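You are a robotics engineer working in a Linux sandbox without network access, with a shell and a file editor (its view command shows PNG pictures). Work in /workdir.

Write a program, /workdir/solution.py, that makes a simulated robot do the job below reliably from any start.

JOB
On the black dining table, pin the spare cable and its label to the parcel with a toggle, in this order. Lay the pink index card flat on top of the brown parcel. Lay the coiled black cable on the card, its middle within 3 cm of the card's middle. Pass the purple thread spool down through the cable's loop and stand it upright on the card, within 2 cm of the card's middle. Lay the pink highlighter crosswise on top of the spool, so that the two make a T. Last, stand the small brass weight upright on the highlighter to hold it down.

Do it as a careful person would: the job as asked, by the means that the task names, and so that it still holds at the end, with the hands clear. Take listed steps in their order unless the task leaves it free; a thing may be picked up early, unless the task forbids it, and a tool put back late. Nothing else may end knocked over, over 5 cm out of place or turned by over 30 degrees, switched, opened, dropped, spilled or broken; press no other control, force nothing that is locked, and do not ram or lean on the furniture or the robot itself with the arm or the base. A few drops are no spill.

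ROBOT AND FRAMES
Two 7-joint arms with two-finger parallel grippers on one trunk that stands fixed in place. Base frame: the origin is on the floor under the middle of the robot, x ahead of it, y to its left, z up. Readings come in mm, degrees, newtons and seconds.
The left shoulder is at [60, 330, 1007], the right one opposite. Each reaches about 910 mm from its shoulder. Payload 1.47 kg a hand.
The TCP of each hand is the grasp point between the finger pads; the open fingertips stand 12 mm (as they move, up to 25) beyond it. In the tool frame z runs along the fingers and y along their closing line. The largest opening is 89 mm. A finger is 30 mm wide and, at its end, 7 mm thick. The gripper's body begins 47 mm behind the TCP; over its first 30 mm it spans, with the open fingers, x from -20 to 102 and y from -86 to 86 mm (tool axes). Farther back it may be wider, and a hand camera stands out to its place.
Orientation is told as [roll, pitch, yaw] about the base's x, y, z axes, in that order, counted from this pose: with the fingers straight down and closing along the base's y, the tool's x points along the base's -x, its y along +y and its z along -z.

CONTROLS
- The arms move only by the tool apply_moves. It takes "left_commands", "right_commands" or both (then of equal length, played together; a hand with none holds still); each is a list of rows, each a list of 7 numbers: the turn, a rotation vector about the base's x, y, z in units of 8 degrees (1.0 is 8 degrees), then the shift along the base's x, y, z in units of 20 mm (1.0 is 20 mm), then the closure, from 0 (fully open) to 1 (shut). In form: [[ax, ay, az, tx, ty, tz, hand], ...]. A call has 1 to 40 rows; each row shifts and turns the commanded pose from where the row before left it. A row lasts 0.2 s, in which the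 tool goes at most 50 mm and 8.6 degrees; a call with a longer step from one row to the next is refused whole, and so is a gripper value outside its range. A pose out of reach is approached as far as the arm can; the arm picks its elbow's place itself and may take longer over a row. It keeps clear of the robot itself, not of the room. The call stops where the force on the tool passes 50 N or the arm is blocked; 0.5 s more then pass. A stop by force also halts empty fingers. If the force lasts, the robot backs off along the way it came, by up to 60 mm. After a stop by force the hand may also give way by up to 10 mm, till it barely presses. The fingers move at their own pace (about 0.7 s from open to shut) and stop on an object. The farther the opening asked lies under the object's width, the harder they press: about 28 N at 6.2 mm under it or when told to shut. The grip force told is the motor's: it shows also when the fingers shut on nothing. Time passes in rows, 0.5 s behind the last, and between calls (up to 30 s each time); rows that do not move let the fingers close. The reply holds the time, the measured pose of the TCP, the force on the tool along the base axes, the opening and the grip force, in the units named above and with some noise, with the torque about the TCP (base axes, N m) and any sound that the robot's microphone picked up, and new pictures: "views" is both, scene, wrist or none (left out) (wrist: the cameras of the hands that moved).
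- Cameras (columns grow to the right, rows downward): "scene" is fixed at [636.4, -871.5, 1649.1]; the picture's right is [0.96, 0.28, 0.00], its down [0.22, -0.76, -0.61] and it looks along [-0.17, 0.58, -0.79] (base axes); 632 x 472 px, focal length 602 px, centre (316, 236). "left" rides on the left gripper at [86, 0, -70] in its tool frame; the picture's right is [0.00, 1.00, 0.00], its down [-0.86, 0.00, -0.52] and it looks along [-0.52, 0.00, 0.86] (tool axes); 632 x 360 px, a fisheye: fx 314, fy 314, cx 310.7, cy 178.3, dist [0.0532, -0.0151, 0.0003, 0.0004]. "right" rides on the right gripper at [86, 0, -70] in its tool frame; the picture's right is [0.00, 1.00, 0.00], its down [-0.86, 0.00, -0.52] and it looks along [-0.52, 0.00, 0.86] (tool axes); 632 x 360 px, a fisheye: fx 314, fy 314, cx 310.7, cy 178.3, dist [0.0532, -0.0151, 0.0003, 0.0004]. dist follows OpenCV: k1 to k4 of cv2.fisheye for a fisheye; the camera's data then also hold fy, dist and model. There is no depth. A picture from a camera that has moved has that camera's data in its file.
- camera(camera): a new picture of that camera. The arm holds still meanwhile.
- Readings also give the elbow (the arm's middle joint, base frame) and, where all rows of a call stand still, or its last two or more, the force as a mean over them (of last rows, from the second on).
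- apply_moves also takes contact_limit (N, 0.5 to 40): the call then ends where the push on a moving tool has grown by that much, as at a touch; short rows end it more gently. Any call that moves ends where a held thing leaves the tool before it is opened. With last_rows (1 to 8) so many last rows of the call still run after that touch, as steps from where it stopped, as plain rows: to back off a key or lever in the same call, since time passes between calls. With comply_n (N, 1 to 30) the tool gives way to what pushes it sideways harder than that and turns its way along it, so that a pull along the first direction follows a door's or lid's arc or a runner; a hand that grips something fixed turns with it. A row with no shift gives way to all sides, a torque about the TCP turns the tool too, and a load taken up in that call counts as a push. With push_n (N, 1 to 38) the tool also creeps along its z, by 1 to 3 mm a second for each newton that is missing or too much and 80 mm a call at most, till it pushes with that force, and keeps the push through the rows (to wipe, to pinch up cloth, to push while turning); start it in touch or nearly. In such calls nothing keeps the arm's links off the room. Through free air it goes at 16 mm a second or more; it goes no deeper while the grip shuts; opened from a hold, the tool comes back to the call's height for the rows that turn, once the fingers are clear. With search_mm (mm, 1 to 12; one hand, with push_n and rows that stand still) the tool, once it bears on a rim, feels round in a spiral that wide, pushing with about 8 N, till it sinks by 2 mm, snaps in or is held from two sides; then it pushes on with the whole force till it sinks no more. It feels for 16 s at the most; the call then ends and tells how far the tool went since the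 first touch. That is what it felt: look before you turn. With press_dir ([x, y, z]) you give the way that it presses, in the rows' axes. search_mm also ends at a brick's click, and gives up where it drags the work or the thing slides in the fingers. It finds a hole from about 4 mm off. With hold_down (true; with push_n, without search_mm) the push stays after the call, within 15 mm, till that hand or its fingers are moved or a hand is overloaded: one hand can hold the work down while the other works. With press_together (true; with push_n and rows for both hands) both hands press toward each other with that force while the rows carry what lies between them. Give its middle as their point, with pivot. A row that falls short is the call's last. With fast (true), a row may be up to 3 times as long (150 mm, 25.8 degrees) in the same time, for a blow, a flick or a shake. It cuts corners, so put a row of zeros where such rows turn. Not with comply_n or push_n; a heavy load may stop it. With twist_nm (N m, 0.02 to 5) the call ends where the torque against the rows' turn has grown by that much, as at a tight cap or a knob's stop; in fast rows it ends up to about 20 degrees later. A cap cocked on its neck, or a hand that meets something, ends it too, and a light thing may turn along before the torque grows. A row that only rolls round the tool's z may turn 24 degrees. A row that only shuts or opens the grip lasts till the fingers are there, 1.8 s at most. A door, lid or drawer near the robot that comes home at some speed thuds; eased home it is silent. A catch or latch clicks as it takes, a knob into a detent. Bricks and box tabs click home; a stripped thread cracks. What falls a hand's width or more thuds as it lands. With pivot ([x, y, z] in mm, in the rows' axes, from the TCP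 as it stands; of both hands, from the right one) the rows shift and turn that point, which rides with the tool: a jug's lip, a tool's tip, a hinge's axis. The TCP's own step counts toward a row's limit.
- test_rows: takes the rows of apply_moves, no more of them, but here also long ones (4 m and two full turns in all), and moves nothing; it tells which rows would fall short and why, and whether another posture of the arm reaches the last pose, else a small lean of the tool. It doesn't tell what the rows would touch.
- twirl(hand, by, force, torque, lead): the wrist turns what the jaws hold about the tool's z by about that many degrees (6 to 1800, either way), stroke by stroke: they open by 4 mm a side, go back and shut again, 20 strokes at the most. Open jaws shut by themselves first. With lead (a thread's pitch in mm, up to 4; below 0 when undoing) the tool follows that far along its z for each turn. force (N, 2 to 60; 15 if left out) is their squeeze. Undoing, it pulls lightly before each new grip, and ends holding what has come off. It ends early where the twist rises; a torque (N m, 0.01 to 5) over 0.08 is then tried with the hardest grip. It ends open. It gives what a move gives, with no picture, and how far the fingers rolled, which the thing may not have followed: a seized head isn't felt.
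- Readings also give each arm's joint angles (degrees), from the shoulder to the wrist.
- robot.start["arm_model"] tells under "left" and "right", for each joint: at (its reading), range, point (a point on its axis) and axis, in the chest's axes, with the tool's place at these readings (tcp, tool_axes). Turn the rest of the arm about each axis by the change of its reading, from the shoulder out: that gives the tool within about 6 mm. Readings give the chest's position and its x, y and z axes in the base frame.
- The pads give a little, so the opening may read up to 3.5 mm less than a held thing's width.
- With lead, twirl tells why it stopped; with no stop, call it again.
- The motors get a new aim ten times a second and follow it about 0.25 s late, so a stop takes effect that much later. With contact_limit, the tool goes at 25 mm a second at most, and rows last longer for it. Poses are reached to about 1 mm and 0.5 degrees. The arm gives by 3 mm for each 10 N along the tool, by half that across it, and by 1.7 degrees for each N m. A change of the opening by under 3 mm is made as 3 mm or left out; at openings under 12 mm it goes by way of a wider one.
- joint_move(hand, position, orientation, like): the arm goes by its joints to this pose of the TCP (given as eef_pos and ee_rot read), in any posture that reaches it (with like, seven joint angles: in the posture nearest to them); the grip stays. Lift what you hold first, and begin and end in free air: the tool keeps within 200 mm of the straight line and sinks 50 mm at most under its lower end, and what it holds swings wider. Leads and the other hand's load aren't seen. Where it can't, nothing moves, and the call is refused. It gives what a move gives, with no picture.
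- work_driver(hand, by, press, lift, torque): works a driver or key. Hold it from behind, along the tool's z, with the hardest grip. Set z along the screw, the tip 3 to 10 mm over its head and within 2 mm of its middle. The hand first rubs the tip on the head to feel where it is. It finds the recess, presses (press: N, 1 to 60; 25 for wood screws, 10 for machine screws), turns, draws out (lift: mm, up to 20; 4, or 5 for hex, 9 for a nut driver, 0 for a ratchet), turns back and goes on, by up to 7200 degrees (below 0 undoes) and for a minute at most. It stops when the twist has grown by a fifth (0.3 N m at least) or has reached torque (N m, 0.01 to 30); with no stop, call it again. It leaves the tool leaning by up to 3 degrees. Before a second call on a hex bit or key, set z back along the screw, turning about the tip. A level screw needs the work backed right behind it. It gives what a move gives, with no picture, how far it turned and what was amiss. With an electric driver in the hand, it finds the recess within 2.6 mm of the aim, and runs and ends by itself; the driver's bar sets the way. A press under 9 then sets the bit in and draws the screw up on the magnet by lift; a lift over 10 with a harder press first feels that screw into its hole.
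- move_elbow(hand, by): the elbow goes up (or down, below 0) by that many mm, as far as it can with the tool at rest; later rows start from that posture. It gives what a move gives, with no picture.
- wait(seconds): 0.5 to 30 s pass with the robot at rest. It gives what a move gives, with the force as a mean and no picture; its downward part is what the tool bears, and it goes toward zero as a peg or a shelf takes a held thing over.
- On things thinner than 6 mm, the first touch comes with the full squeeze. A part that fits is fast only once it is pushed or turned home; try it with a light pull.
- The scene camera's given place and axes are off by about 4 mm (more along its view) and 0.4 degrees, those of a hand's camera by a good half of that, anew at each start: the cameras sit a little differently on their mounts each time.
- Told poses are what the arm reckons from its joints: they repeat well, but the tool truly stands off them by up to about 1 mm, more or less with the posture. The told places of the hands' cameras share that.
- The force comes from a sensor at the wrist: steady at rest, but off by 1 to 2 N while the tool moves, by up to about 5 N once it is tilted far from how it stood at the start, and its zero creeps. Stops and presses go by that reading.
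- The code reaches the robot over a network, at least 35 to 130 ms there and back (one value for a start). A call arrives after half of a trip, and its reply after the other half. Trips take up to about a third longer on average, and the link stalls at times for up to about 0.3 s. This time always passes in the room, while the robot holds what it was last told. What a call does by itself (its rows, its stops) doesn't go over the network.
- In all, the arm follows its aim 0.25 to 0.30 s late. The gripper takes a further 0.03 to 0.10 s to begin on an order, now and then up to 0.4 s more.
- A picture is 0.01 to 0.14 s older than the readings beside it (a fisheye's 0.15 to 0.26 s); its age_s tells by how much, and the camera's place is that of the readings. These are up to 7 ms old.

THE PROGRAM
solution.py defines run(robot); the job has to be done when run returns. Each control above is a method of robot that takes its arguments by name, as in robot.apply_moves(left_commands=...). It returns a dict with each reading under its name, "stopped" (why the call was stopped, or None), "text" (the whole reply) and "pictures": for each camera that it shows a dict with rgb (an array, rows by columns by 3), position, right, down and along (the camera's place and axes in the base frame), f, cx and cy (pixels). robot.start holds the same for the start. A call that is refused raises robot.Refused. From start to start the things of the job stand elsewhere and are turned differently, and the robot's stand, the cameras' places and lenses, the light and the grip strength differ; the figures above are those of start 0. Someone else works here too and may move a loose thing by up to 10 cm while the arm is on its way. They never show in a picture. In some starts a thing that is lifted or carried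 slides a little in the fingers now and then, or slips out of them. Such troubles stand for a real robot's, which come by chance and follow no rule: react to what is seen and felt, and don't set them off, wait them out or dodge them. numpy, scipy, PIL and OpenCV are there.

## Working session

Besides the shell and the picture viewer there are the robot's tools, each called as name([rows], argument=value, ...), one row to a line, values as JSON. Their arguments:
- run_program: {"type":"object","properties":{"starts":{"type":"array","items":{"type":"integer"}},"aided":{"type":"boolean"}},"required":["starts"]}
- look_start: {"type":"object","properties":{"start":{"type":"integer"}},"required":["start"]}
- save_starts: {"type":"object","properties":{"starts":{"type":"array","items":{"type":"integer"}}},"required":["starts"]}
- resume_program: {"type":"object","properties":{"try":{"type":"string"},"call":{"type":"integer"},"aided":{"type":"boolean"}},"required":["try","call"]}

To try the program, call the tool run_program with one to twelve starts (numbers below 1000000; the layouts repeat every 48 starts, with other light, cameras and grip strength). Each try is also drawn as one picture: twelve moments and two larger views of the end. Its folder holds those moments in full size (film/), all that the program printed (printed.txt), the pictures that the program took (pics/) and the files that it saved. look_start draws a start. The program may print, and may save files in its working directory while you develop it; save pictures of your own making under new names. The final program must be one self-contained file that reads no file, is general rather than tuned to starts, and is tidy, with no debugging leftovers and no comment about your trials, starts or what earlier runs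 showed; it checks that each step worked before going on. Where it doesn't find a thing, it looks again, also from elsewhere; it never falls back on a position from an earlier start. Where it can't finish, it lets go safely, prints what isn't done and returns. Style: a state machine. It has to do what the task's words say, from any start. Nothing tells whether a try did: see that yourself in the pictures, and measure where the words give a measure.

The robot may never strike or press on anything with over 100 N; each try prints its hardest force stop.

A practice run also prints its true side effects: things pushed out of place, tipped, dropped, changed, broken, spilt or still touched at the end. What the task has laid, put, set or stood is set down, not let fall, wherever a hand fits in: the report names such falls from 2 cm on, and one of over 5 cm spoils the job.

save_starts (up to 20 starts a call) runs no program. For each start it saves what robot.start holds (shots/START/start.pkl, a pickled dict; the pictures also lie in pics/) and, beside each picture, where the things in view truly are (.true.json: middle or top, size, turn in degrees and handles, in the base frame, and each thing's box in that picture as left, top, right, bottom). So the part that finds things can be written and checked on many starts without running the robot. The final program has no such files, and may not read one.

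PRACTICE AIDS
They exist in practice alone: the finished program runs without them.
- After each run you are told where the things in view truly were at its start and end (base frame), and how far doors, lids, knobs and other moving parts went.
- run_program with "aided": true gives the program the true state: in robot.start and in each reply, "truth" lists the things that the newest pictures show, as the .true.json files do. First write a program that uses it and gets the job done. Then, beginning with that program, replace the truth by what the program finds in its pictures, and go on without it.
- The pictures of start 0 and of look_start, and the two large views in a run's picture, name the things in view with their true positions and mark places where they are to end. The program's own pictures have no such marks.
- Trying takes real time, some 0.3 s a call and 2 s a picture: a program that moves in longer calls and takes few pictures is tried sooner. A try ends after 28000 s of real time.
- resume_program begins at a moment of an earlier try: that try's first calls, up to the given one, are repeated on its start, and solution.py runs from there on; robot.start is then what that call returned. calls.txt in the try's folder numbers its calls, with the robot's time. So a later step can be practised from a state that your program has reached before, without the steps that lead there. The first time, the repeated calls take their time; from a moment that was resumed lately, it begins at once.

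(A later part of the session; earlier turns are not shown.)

```bash
cd /workdir/dev; cat arm.py; cat build.py tail.py xlib.py
```

```text
# ---------------------------------------------------------------- moving an arm

class Trouble(Exception):
    """A step did not go as it should."""


class Arm:
    """One arm with its hand and camera. `aim` is the commanded pose, `load` what the hand holds, in the tool's frame."""

    def __init__(self, robot, side):
        self.robot, self.side = robot, side
        self.chain = Chain(robot.start["arm_model"][side], robot.start["chest position"])
        self.closure, self.load, self.parked, self.camera_error = 0.0, None, False, 0.0
        self.note(robot.start)
        self.aim = self.pose

    def note(self, reply):
        """Takes in a reply's readings, and tells why the call was stopped, if it was."""
        position, angles, self.gap = (reply[f"{self.side}_{name}"] for name in ("eef_pos", "ee_rot", "finger_gap"))
        self.pose = Pose(position, Rotation.from_euler("xyz", angles, degrees=True).as_matrix() @ TOOL_AT_REST)
        return reply.get("stopped")

    @property
    def carried(self):
        return Thing(self.load.kind, self.pose @ self.load.pose)

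    @property
    def sideways(self):
        return self.pose.R[:, 1]

    def bearing(self, point):
        return heading_of(point - self.chain.shoulder)

    def outermost(self, pose):
        """Points on the hand and its load at a pose."""
        points = hand_points(round(self.gap))[0]
        return pose.out(np.vstack([points, self.load.hull]) if self.load else points)

    def rows(self, poses, step, turn):
        rows = []
        for last, pose in zip([self.aim, *poses], poses):
            swing, shift = last.turn_to(pose), pose.p - last.p
            count = max(1, int(np.ceil(max(np.linalg.norm(shift) / step, np.linalg.norm(swing) / turn))))
            rows += [[*(swing / count / 8).tolist(), *(shift / count / 20).tolist(), self.closure]] * count
        return rows

    def can_follow(self, poses):
        reply = self.robot.test_rows(**{f"{self.side}_commands": self.rows(poses, 200, 30)})
        return "fall short" not in reply["text"]

    def play(self, *poses, step=40.0, turn=8.0, **options):
        """Goes through poses, and tells why it was stopped, if it was."""
        rows, start, aim, self.parked = self.rows(poses, step, turn), self.aim, poses[-1], False
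        line = aim.p - start.p
        for first in range(0, len(rows), 40):
            stopped = self.note(self.robot.apply_moves(**{f"{self.side}_commands": rows[first:first + 40]}, **options))
            if stopped:
                aim = start.toward(aim, (self.pose.p - start.p) @ line / (line @ line + 1e-9))
                break
        # The commanded pose is not told, but long moves end all around it.
        astray = np.linalg.norm(self.pose.p - aim.p) > 1.6 or np.linalg.norm(self.pose.turn_to(aim)) > 1.0
        self.aim = aim.toward(self.pose, 1.0 if astray else 0.25 * (np.linalg.norm(line) > 40))
        return stopped

    def move(self, *poses, **options):
        stopped = self.play(*poses, **options)
        if stopped:
            raise Trouble(f"the {self.side} arm was stopped: {stopped}")
        if np.linalg.norm(self.pose.p - poses[-1].p) > 12:
            raise Trouble(f"the {self.side} arm fell short")

    def settle(self, pose):
        """Takes out what a move has left over."""
        for _ in range(2):
            if np.linalg.norm(self.aim.p - pose.p) > 0.5 or np.linalg.norm(self.aim.turn_to(pose)) > 0.3:
                self.move(pose, step=10)

    def swing(self, pose, posture):
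        """Goes to a pose by the joints, ending near a given posture."""
        angles = Rotation.from_matrix(pose.R @ TOOL_AT_REST).as_euler("xyz", degrees=True)
        stopped = self.note(self.robot.joint_move(hand=self.side, position=pose.p.tolist(),
                                                  orientation=angles.tolist(), like=posture.tolist()))
        self.aim, self.parked = self.pose, False
        if stopped:
            raise Trouble(f"the {self.side} arm was stopped: {stopped}")

    def feel_down(self, pose, beyond=4.0, limit=1.2):
        """Sinks gently on to a pose; tells how far over it something was touched, or None if nothing was."""
        stages = [pose + UP * height for height in (6, -beyond) if self.pose.p[2] > pose.p[2] + height + 1]
        touched = np.inf
        while stages:
            stopped = self.play(stages[0], step=1.0 if len(stages) > 1 else 0.5, contact_limit=limit)
            over = self.pose.p[2] - pose.p[2]
            if not stopped:
                stages.pop(0)
            elif "left the tool" in stopped:
                raise Trouble("it has left the fingers")
            elif over < 2.0 or touched - over < 1.5:
                return over
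            else:
                touched = over
        return None

    def hop_aside(self, by):
        """Sets the load down anew, a hair's breadth to the side. The joints stick, so this takes several small hops."""
        sideways = self.sideways
        target = self.carried.p @ sideways + by
        for _ in range(10):
            left = target - self.carried.p @ sideways
            if abs(left) < 0.15:
                return
            rest = self.aim + sideways * (left if abs(left) > 1 else np.clip(left, -0.3, 0.3))
            self.move(rest + UP * 1.8)
            self.feel_down(rest, beyond=2.5)
            log_note(self, f"hop {left:.2f} -> {target - self.carried.p @ sideways:.2f} aim-pose {(self.aim.p - self.pose.p) @ sideways:.2f}")

    def steady(self):
        """Commands the very pose that the arm has, so that it has no reason to twitch when the fingers move."""
        self.play(self.pose)

    def set_gap(self, gap):
        self.closure = float(np.clip(1 - gap / OPEN, 0, 1))
        self.play(self.aim)

    def holds(self, grip):
        return abs(self.gap - grip.width) < min(3.5, 0.6 * grip.width)

    def rest(self, seconds=0.5):
        self.note(self.robot.wait(seconds=seconds))

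    def look(self):
        """A picture, taken after a pause: pictures lag behind the readings."""
        self.rest()
        picture = dict(self.robot.camera(camera=self.side)["pictures"][self.side])
        picture["position"] = np.array(picture["position"]) - self.camera_error * self.sideways
        return View(picture, self.gap)
#!/usr/bin/env python3
import os,sys,re
D='/workdir/dev/'
PARTS=['head','core','things','sight','arm','plan','job']
def source(logs=False):
    s='\n\n'.join(open(D+p+'.py').read() for p in PARTS if os.path.exists(D+p+'.py'))
    return s if logs else re.sub(r'(?m)^\s*log(_\w+)?\(.*\n','',s)
def load():
    if '_all' in sys.modules: return sys.modules['_all']
    src=source(); open(D+'_all.py','w').write(src)
    sys.path.insert(0,D); import _all; return _all
if __name__=='__main__':
    s=source(len(sys.argv)>1)
    for extra in sys.argv[1:]: s+='\n\n'+open(D+extra+'.py').read()
    open('/workdir/solution.py','w').write(s); print(len(s.splitlines()),'lines')
# ---- development only
NAMES={'index card':CARD,'small parcel':PARCEL,'coiled cable':CABLE,'thread spool':SPOOL,'highlighter':PEN,'brass weight':WEIGHT}
TRUTH={}; CLOCK=[0]; CALLS=[0]; LOG=[]; JOB=[]
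def out(*a):
    LOG.append(' '.join(str(x) for x in a)); open('log.txt','a').write(LOG[-1]+'\n')
class Spy:
    def __init__(s,r): s.r=r; s.start=r.start; s.Refused=r.Refused; s.see(r.start)
    def see(s,o):
        CLOCK[0]=o.get('clock',CLOCK[0])
        for t in o.get('truth') or []:
            if t['name'] in NAMES:
                k=NAMES[t['name']]; old=TRUTH.get(k); TRUTH[k]=t
                if old and (np.abs(np.subtract(old['centre'],t['centre'])).max()>(1.5 if not (JOB and any(a.load and a.load.kind is k for a in JOB[0].arms)) else 1e9) or abs(old['tilt']-t['tilt'])>2): out('      T',t['name'],t['centre'],'yaw',t['yaw'],'tilt',t['tilt'],t['foot_top_z'])
        if o.get('stopped') and 'as much as was asked' not in str(o['stopped']): out('      stop:',o['stopped'])
        for l in str(o.get('text','')).split('\n'):
            if 'sound' in l.lower() or 'microphone' in l.lower(): out('      ',l[:200])
        return o
    def __getattr__(s,n):
        def f(**k):
            CALLS[0]+=1; o=getattr(s.r,n)(**k)
            if n=='test_rows' and 'fall short' in o['text']: out('      test:',o['text'][:260].replace('\n',' '))
            if n=='joint_move': out('      swing to',o[k['hand']+'_joint angles'])
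            if n=='camera': out('      pic',CALLS[0],k['camera'])
            return s.see(o)
        return f
def true_p(k):
    t=TRUTH[k]; p=np.array(t['centre'],float)
    return p-about(2,t['yaw'])@[19.5,-2.5,0] if k is CABLE else p
def log(job,state): JOB[:]=[job]; out('%s %s  t=%.0f call %d'%(state.name,job.errand.name,CLOCK[0],CALLS[0]))
def log_note(job,text): out('   ',text)
def log_seen(job,th,reach):
    e=''
    if th.kind in TRUTH: e='err %s %.1f'%(np.round((th.p-true_p(th.kind))[:2],1),wrap(th.yaw-TRUTH[th.kind]['yaw'],th.kind.period) if th.kind.period else 0)
    out('    seen',th.kind.name,'r%d'%reach,'m%.2f'%th.match,np.round(th.p),'%.0f'%th.yaw,e)
def log_survey(job):
    out('    survey',' '.join('%s %.2f/%s'%(k.name.split()[-1][:5],t.match,'%.0f'%apart(t.p,true_p(k)) if k in TRUTH else '?') for k,t in job.things.items()))
def log_check(job):
    txt=''
    if CARD in TRUTH and PARCEL in TRUTH:
        c=np.array(TRUTH[CARD]['centre'],float); txt='card-parcel %.0f'%apart(c,TRUTH[PARCEL]['centre'])
        for k in job.pile[1:]:
            if k in TRUTH: txt+=' %s %.0f'%(k.name[:5],apart(c,TRUTH[k]['centre']))
    out('    done',len(job.done),txt)
_print=print
def print(*a): out('!!',*a); _print(*a)
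def run(robot):
    import time; t0=time.process_time()
    try: Job(Spy(robot)).run()
    except Exception:
        import traceback; out(traceback.format_exc()); raise
    out('end t=%.0f calls %d cpu %.0f'%(CLOCK[0],CALLS[0],time.process_time()-t0))
def fake_table(near,right,ang=2.0):
    T=Table.__new__(Table); f=Pose([near,0,740],about(2,ang))
    T.rims=[Pose(f.p,about(2,ang+180)),Pose(f.out([70,right-2.4,0]),about(2,ang+270)),Pose(f.out([70,right+895,0]),about(2,ang+90))]
    T.front=Pose(f.out([0,right+446,0]),f.R); return T
def true_thing(k):
    t=TRUTH[k]; return standing(k,at_height(true_p(k),t['foot_top_z'][0]),t['yaw'])
def resumed(robot,start):
    import pickle,json
    robot=Spy(robot); job=Job(robot); job.scene=Scene(fake_table(*pickle.load(open('/workdir/dev/tables.pkl','rb'))[start%48]))
    for t in json.load(open('/workdir/shots/%d/pics/000_scene.true.json'%(start%48)))['things']:
        if t['name'] in NAMES: TRUTH[NAMES[t['name']]]=t
    robot.camera(camera='scene')
    for k in TRUTH: job.things[k]=true_thing(k)
    for a in job.arms: a.parked=abs(a.pose.p[0]-330)<5 and abs(a.pose.p[2]-1060)<5; a.closure=float(1-a.gap/89)
    return job
def rel(k,ref):
    d=true_thing(ref).pose.into(true_thing(k).p); return '%s in %s: %s yaw %.0f tilt %s foot %s'%(k.name,ref.name,np.round(d[:2]),wrap(TRUTH[k]['yaw']-TRUTH[ref]['yaw'],180),TRUTH[k]['tilt'],TRUTH[k]['foot_top_z'])
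```

```bash
cd /workdir/dev; cat plan.py
```

```text
# ---------------------------------------------------------------- planning

BEAM_FRONT, BEAM_HALF_LENGTH = 170.0, 450.0
LAMP_DEPTH, LAMP_HEADROOM, CHAIR_DEPTH = 550.0, 215.0, 260.0
LEANS = (31.0, 20.0, 42.0, 52.0)
HOVER = 22.0


@dataclass(frozen=True)
class Grip:
    """The openings before, in and after a hold, and the heights of the pads' lowest corner and middle on the thing."""
    opening: float
    width: float
    squeeze: float
    release: float
    low: float
    middle: float


GRIPS = {CARD: Grip(26, 2, 0, 26, 0, 0), CABLE: Grip(34, 14, 5, 27, 2, 13), SPOOL: Grip(52, 29.5, 24, 40, 19, 33),
         PEN: Grip(40, 16, 11, 24, 1.5, 8.5), WEIGHT: Grip(40, 19, 14, 23, 3, 12)}


class Scene:
    """The table and the things known to be on it."""

    def __init__(self, table):
        self.table, self.things = table, {}

    def free_space(self, points):
        """The distance of points from the table, the robot's beam, the lamp far back and the chairs at the sides."""
        over, beyond, depth = points[..., 2] - TABLE_TOP, self.table.clearance(points), self.table.depth(points)
        beam = np.maximum(points[..., 0] - BEAM_FRONT, np.abs(points[..., 1]) - BEAM_HALF_LENGTH)
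        return np.min([np.maximum(over, beyond), np.maximum(over, beam),
                       np.maximum(LAMP_DEPTH - depth, LAMP_HEADROOM - over),
                       np.max([CHAIR_DEPTH - depth, 100 - beyond, over - 250], 0)], 0)

    def room(self, pose, gap, apart_from=()):
        """How close the hand at this pose comes to the things."""
        points, needs = hand_points(gap)
        points = pose.out(points)
        return min([(thing.distance(points) - needs).min() for kind, thing in self.things.items()
                    if kind not in apart_from and apart(thing.p, pose.p) < 350], default=np.inf)

    def posture(self, arm, pose, gap):
        """The cost of an arm's easiest posture at a pose, and that posture; the cost is infinite where there is none."""
        points, needs = hand_points(gap)
        if (self.free_space(pose.out(points)) < needs).any():
            return np.inf, None
        joints, elbows, wrists = arm.chain.postures(pose)
        links = np.stack([wrists, (wrists + elbows) / 2, elbows])
        stretch = np.linalg.norm(wrists - arm.chain.shoulder, axis=1) - arm.chain.length
        costs = (1300 - elbows[:, 2]) / 8 + np.abs(joints) @ [0, 0, 0.15, 0, 0.15, 0, 0.1] + np.maximum(stretch + 40, 0)
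        costs[(self.free_space(links) < 70).any(0) | (wrists[:, 0] < 120)] = np.inf
        return (costs.min(), joints[costs.argmin()]) if np.isfinite(costs).any() else (np.inf, None)

    def cost(self, arm, poses, gap, apart_from=()):
        """What it costs to take an arm through these poses: more where it is stretched or near other things."""
        room = min(self.room(pose, gap, apart_from) for pose in poses)
        if room < 3:
            return np.inf
        return max(self.posture(arm, pose, gap)[0] for pose in poses) + 4 * max(0, 14 - room)

    def headroom(self, points):
        """How far these points have to rise to pass over everything near them."""
        rises = [TABLE_TOP + SPOOL.height + 8 - points[:, 2].min()]
        for thing in self.things.values():
            near = thing.clearance(points) < 25
            rises += [thing.top + 12 - points[near, 2].min()] if near.any() else []
        return max(rises)

    def viewpoint(self, arms, point, distance=240.0, turned=0.0):
        """An arm and a pose from which it sees a point ahead of its fingers, and as nearly from above as may be."""
        options = []
        for arm, lean, aside in itertools.product(arms, (25, 31, 40, 50, 60), (0, -30, 30)):
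            heading = arm.bearing(point) + turned + aside
            eye = point - distance * leaning(heading, lean - CAMERA_TILT + 12)[:, 2]
            pose = with_camera_at(eye, heading, lean)
            cost = self.posture(arm, pose, OPEN)[0] + 2 * abs(lean - 25) + abs(aside) / 3 + 25 * arm.parked
            options.append((cost, arm, pose))
        return cheapest(options)

    def free_spots(self, kind, reserved):
        """Places on the table with room around them for a thing and for the hand."""
        spots = self.table.front.out(lattice(np.arange(70, 420, 35), np.arange(-350, 351, 35), [0]))
        others = [thing for thing in (*self.things.values(), future_pile(self, kind), *reserved) if thing.kind is not kind]
        room = np.min([thing.clearance(spots) for thing in others], 0)
        return spots[room > 45 + (kind.length + kind.overhang) / 2]


def with_camera_at(eye, heading, lean):
    return Pose(eye - leaning(heading, lean) @ CAMERA_ON_TOOL.p, leaning(heading, lean))


def cheapest(options):
    """Of options that begin with their cost the rest of the best one, or None if none is possible."""
    best = min(options, key=lambda option: option[0], default=(np.inf,))
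    return best[1:] if np.isfinite(best[0]) else None


def pad_pose(heading, lean, grip):
    """The tool's pose that centres its pads on the upright line through the origin."""
    axes, rise, angle = leaning(heading, lean), grip.middle - grip.low, np.radians(abs(lean))
    back = rise * np.tan(angle)
    ahead = min(rise / np.tan(angle), 2 * FINGER_HALF_WIDTH / np.cos(angle) - back)
    corner = axes @ [-FINGER_HALF_WIDTH * np.sign(lean), 0, tip_reach(grip.width)]
    return Pose(UP * grip.low - way(heading) * np.sign(lean) * (ahead - back) / 2 - corner, axes)


def holds(kind, lean):
    """The tool's poses on a thing, in its frame: along the pen, round a spool or weight, on the cable's loop."""
    grip = GRIPS[kind]
    if kind is CABLE:
        return [pad_pose(angle + side, lean, grip) + way(angle) * 27
                for angle in range(60, 226, 15) for side in (-90, 90)]
    return [pad_pose(heading, lean, grip) for heading in range(0, 360, 180 if kind is PEN else 15)]


def tool_heading(pose):
    return heading_of(pose.R[:, 1]) + 90


def plan_carry(scene, arms, thing, goals, leans=LEANS):
    """An arm and a hold that take a thing to one of its goals, and that goal.

    goals(arm, hold) gives the thing's possible poses, each after a cost of its own.
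    """
    grip, options = GRIPS[thing.kind], []
    for arm, lean in itertools.product(arms, leans):
        picks = []
        for hold in holds(thing.kind, lean):
            pose = thing.pose @ hold
            aside = abs(wrap(tool_heading(pose) - arm.bearing(pose.p)))
            if aside < 115:
                picks.append((scene.cost(arm, [pose, pose + UP * 50], grip.opening, [thing.kind]) + aside / 5, hold))
        for pick_cost, hold in sorted(picks, key=lambda pick: pick[0])[:6 if thing.kind is CABLE else 1]:
            for goal_cost, goal in goals(arm, hold) if np.isfinite(pick_cost) else []:
                pose = goal @ hold
                cost = max(scene.posture(arm, at, grip.release)[0] for at in (pose, pose + UP * 40))
                options.append((pick_cost + goal_cost + cost + abs(lean - CAMERA_TILT) / 2, arm, hold, goal))
    return cheapest(options)


def future_pile(scene, kind):
    """The room that the pile takes up by the time that this kind of thing is fetched."""
    height = {CABLE: 37, SPOOL: 51, PEN: 77}.get(kind, 94)
    return standing(Kind("pile", 156, 156, height, 0, 0), scene.things[PARCEL].p)


def hemmed_in(scene, arms, kind):
    """Whether the hands can get at a thing now, but could not once the pile has grown beside it."""
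    thing, pile, later = scene.things[kind], future_pile(scene, kind), Scene(scene.table)
    later.things = {**scene.things, pile.kind: pile}
    now, then = (plan_carry(state, arms, thing, lambda arm, hold: [(0, thing.pose)]) for state in (scene, later))
    return bool(now and not then)


def facing(arm, hold, point, asides=range(-60, 61, 15)):
    """Poses of a held thing at a point, with the hand about in line with its arm, and what that costs."""
    return [(abs(aside) / 5, Pose(point, about(2, arm.bearing(point) + aside - tool_heading(hold)))) for aside in asides]


# ---------------------------------------------------------------- planning for the card

BITE, PINCH_BACK = 15.0, 40.0
SLIDE_GAP, SLIDE_PUSH = 40, 8.0


@dataclass(frozen=True)
class Pinch:
    """A level hold on one side of the card, counted in quarter turns, off that side's middle and askew to it."""
    side: int
    offset: float
    roll: float
    skew: float = 0.0

    @property
    def depth(self):
        return (CARD.length, CARD.width)[self.side % 2]

    @property
    def frame(self):
        """In the card's frame: x leads from the held side across the card."""
        return Pose(np.zeros(3), about(2, 90 * self.side))

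    @property
    def hold(self):
        tip = np.array([BITE - self.depth / 2, self.offset, CARD.height / 2])
        return self.frame @ Pose(tip - way(self.skew) * tip_reach(CARD.height), leaning(self.skew, 90, self.roll))

    def approach(self, card):
        """The tool's poses at a card: above, before and on its side."""
        pose = card @ self.hold
        before = pose + pose.R[:, 2] * -PINCH_BACK
        return [before + UP * 130, before, pose]

    def laying(self, card, parcel, pitch):
        """The tool's poses that lay the card: its far side is set on the parcel, and the near one let down on a finger."""
        frame, gap, slope = card @ self.frame, GRIPS[CARD].release, np.radians(pitch)
        line = frame.out(lattice(np.arange(0, self.depth / 2), [0], [0]))
        foot = apart(line[parcel.clearance(line) < -16][-1], frame.p)
        tipped = frame @ Pose([foot, 0, 0], about(1, pitch)) @ Pose([-self.depth / 2, 0, 0], np.eye(3))
        touch = tipped @ self.frame.inverse() @ self.hold
        resting = tipped.out([-self.depth / 2, 0, CARD.height / 2 - gap / 2])
        lowest = 2.5 + FINGER_THICKNESS * np.cos(slope) + (BITE + FINGER_HALF_WIDTH * abs(np.radians(self.skew))) * np.sin(slope)
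        heights = np.linspace(resting[2] - frame.p[2], lowest, 4)[1:]
        feet = (foot, foot, self.depth / 2)
        arc = [touch + (frame.out([x - np.sqrt(self.depth ** 2 - z ** 2), 0, z]) - resting) for x, z in zip(feet, heights)]
        return [touch, *arc, arc[-1] + frame.R[:, 0] * -(BITE + 15)]


def pinches(skews):
    return [Pinch(side, share * ((CARD.width, CARD.length)[side % 2] / 2 - 20), roll, skew)
            for side in range(4) for share in (0, -0.5, 0.5, -1, 1) for roll in (-90, 90) for skew in skews]


def plan_laying(scene, arm, pinch):
    """The cost, the turn of the card against the parcel and the pitch with which a pinched card is best laid."""
    parcel, options = scene.things[PARCEL], [(np.inf, 0, 0)]
    for turn, pitch in itertools.product(range(0, 360, 30), (45, 36)):
        card = parcel.pose @ Pose(UP * PARCEL.height, about(2, turn))
        aside = abs(wrap(parcel.yaw + turn + 90 * pinch.side - arm.bearing(parcel.p)))
        if aside < 100:
            touch, *_, away = pinch.laying(card, parcel, pitch)
            askew = 0 if turn % 180 == 0 else 40 if turn % 90 == 0 else 70
            cost = scene.cost(arm, [touch + UP * HOVER, away], GRIPS[CARD].release, [CARD, PARCEL])
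            options.append((cost + askew + aside / 4 + 45 - pitch, turn, pitch))
    return min(options)


class CardPlanner:
    """Finds how to pinch the card where it overhangs the table, or else how to slide it to such a place."""
    CELL, TURN = 10.0, 15.0

    def __init__(self, scene, arms):
        self.scene, self.arms, self.card = scene, arms, scene.things[CARD]
        self.laying = functools.lru_cache(None)(lambda arm, pinch: plan_laying(scene, arm, pinch)[0])

    def finger_room(self, card, pinch):
        corners = [[x, 0, tip_reach(CARD.height)] for x in (-FINGER_HALF_WIDTH, FINGER_HALF_WIDTH)]
        return self.scene.table.clearance((card @ pinch.hold).out(corners)).min()

    def pinch_cost(self, arm, card, pinch):
        cost = self.scene.cost(arm, pinch.approach(card), GRIPS[CARD].opening, [CARD])
        if np.isfinite(cost):
            cost += self.laying(arm, replace(pinch, offset=0.0)) + abs(pinch.offset) / 2 + 3 * abs(pinch.skew)
        return cost

    def pinch_here(self):
        """An arm and a pinch for the card as it lies."""
        rooms = [(self.finger_room(self.card.pose, pinch), pinch) for pinch in pinches((0, -8, 8, -16, 16))]
        return cheapest((self.pinch_cost(arm, self.card.pose, pinch) + 5 * max(0, 8 - room), arm, pinch)
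                        for room, pinch in rooms if room > 4.5 for arm in self.arms)

    def rim_places(self):
        """Poses of the card at the near and right rims that leave room for a pinch, with their own costs."""
        table = self.scene.table
        for rim, turn, pinch in itertools.product(table.rims[:2], np.arange(-90, 90, self.TURN), pinches([0])):
            card = Pose(rim.p, about(2, self.card.yaw + turn))
            tool = card @ pinch.hold
            if tool.R[:, 2] @ rim.R[:, 0] > -0.3:
                continue
            inset = min(rim.into(tool.out([x, 0, tip_reach(CARD.height)]))[0]
                        for x in (-FINGER_HALF_WIDTH, FINGER_HALF_WIDTH)) - 10
            for along in np.arange(-450, 451, 30):
                place = card + rim.R @ [-inset, along, 0]
                support = -table.clearance(place.p)
                if support > 12 and inset > 12 and table.depth(place.p) < CHAIR_DEPTH - 40:
                    yield 3 * max(0, 26 - support) + abs(pinch.offset) / 2, place, pinch

    def chart(self):
        """The card's poses on a grid about its present one, and its distance from other things at each of them."""
        table = self.scene.table
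        depth, across, _ = table.front.into(self.card.p)
        xs, ys = (np.arange(low + (start - low) % self.CELL, high, self.CELL)
                  for low, high, start in ((0, max(depth + 60, 450), depth), (-450, 450, across)))
        spots = table.front.out(np.stack(np.meshgrid(xs, ys, [0.0], indexing="ij"), -1)[:, :, 0])
        yaws = self.card.yaw + np.arange(-90, 90, self.TURN)
        rooms = {}
        for kind, thing in self.scene.things.items():
            if kind is not CARD:
                rim = thing.hull[:len(kind.outline):2, :2] @ [1, 1j]
                local = (rim - (spots[..., :2] @ [1, 1j])[..., None, None]) * np.exp(-1j * np.radians(yaws))[:, None]
                rooms[kind] = CARD.clearance(local.real, local.imag).min(-1)
        return spots, yaws, rooms

    def slide(self):
        """The card's pose after the next slide, the things that are in its way, and its whole path to the rim."""
        spots, yaws, rooms = self.chart()
        tolls = 1 + sum(np.clip(22 - room, 0, 18) / 6 + (room < 4) * (40 if kind in GRIPS else 4000)
                        for kind, room in rooms.items())
        tolls += 4000 * (self.scene.table.clearance(spots) > -8)[..., None]
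        nodes = np.arange(tolls.size).reshape(tolls.shape)
        links = [(nodes[:-1], nodes[1:], 1), (nodes[:, :-1], nodes[:, 1:], 1), (nodes[:-1, :-1], nodes[1:, 1:], 1.41),
                 (nodes[1:, :-1], nodes[:-1, 1:], 1.41), (nodes, np.roll(nodes, 1, 2), 6)]
        a, b, lengths = (np.concatenate(parts) for parts in zip(*[
            (a.ravel(), b.ravel(), np.full(a.size, length)) for a, b, length in links]))
        graph = sparse.csr_matrix((lengths * (tolls.flat[a] + tolls.flat[b]), (a, b)), (nodes.size, nodes.size))

        def node_of(pose):
            i, j = np.unravel_index(np.linalg.norm(spots - at_height(pose.p, TABLE_TOP), axis=-1).argmin(), spots.shape[:2])
            return nodes[i, j, np.abs(wrap(yaws - heading_of(pose.R[:, 0]), 180)).argmin()]

        costs, before = sparse.csgraph.dijkstra(graph, False, node_of(self.card.pose), True)
        best, goal = np.inf, None
        for cost, place, pinch in sorted(((cost + costs[node_of(place)], place, pinch)
                                          for cost, place, pinch in self.rim_places()), key=lambda option: option[0]):
            if cost + 120 > best:
                break
            cost += min(self.pinch_cost(arm, place, pinch) for arm in self.arms)
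            if cost < best:
                best, goal = cost, place
        if goal is None:
            raise Trouble("there is no place at the table's rim to take the card from")
        path = [node_of(goal)]
        while before[path[0]] >= 0:
            path.insert(0, before[path[0]])
        poses = [Pose(spots[i, j], about(2, yaws[k])) for i, j, k in zip(*np.unravel_index(path, nodes.shape))][1:-1] + [goal]
        least = {kind: room.flat[path].min() for kind, room in rooms.items()}
        blockers = [kind for kind, room in rooms.items() if least[kind] < min(4, room.flat[path[0]]) and kind in GRIPS]
        return self.straight_leg(poses, least), blockers, poses

    def straight_leg(self, poses, least):
        """The last of the path's poses that the card gets to in one straight slide, with no less room than the path."""
        for pose in poses[::-1]:
            turn = wrap(heading_of(pose.R[:, 0]) - self.card.yaw, 180)
            end = Pose(pose.p, about(2, self.card.yaw + turn))
            steps = [Thing(CARD, self.card.pose.toward(end, share)) for share in np.linspace(0.1, 1, 16)]
            if pose is poses[0] or apart(pose.p, self.card.p) < 220 and all(
                    step.clearance(self.scene.things[kind].hull).min() > min(room, 16) - 2
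                    for kind, room in least.items() for step in steps):
                return end


def plan_slide(scene, arms, card, end):
    """An arm and its poses on the card at the start and the end of a slide."""
    options = []
    for arm, lean, aside in itertools.product(arms, (8, 20, 32, 45), range(-45, 46, 15)):
        middle = card.pose.toward(end, 0.5)
        axes = leaning(arm.bearing(middle.p) + aside, lean)
        corner = axes @ [-FINGER_HALF_WIDTH, 0, tip_reach(SLIDE_GAP)]
        hold = middle.inverse() @ Pose(middle.p + UP * CARD.height - corner, axes)
        poses = [card.pose @ hold, middle @ hold, end @ hold]
        beneath = [CARD, PARCEL] if card.raised else [CARD]
        cost = scene.cost(arm, poses + [poses[0] + UP * 50, poses[2] + UP * 50], SLIDE_GAP, beneath)
        options.append((cost + lean / 2 + abs(aside) / 5 + 20 * arm.parked, arm, hold))
    return cheapest(options)
```

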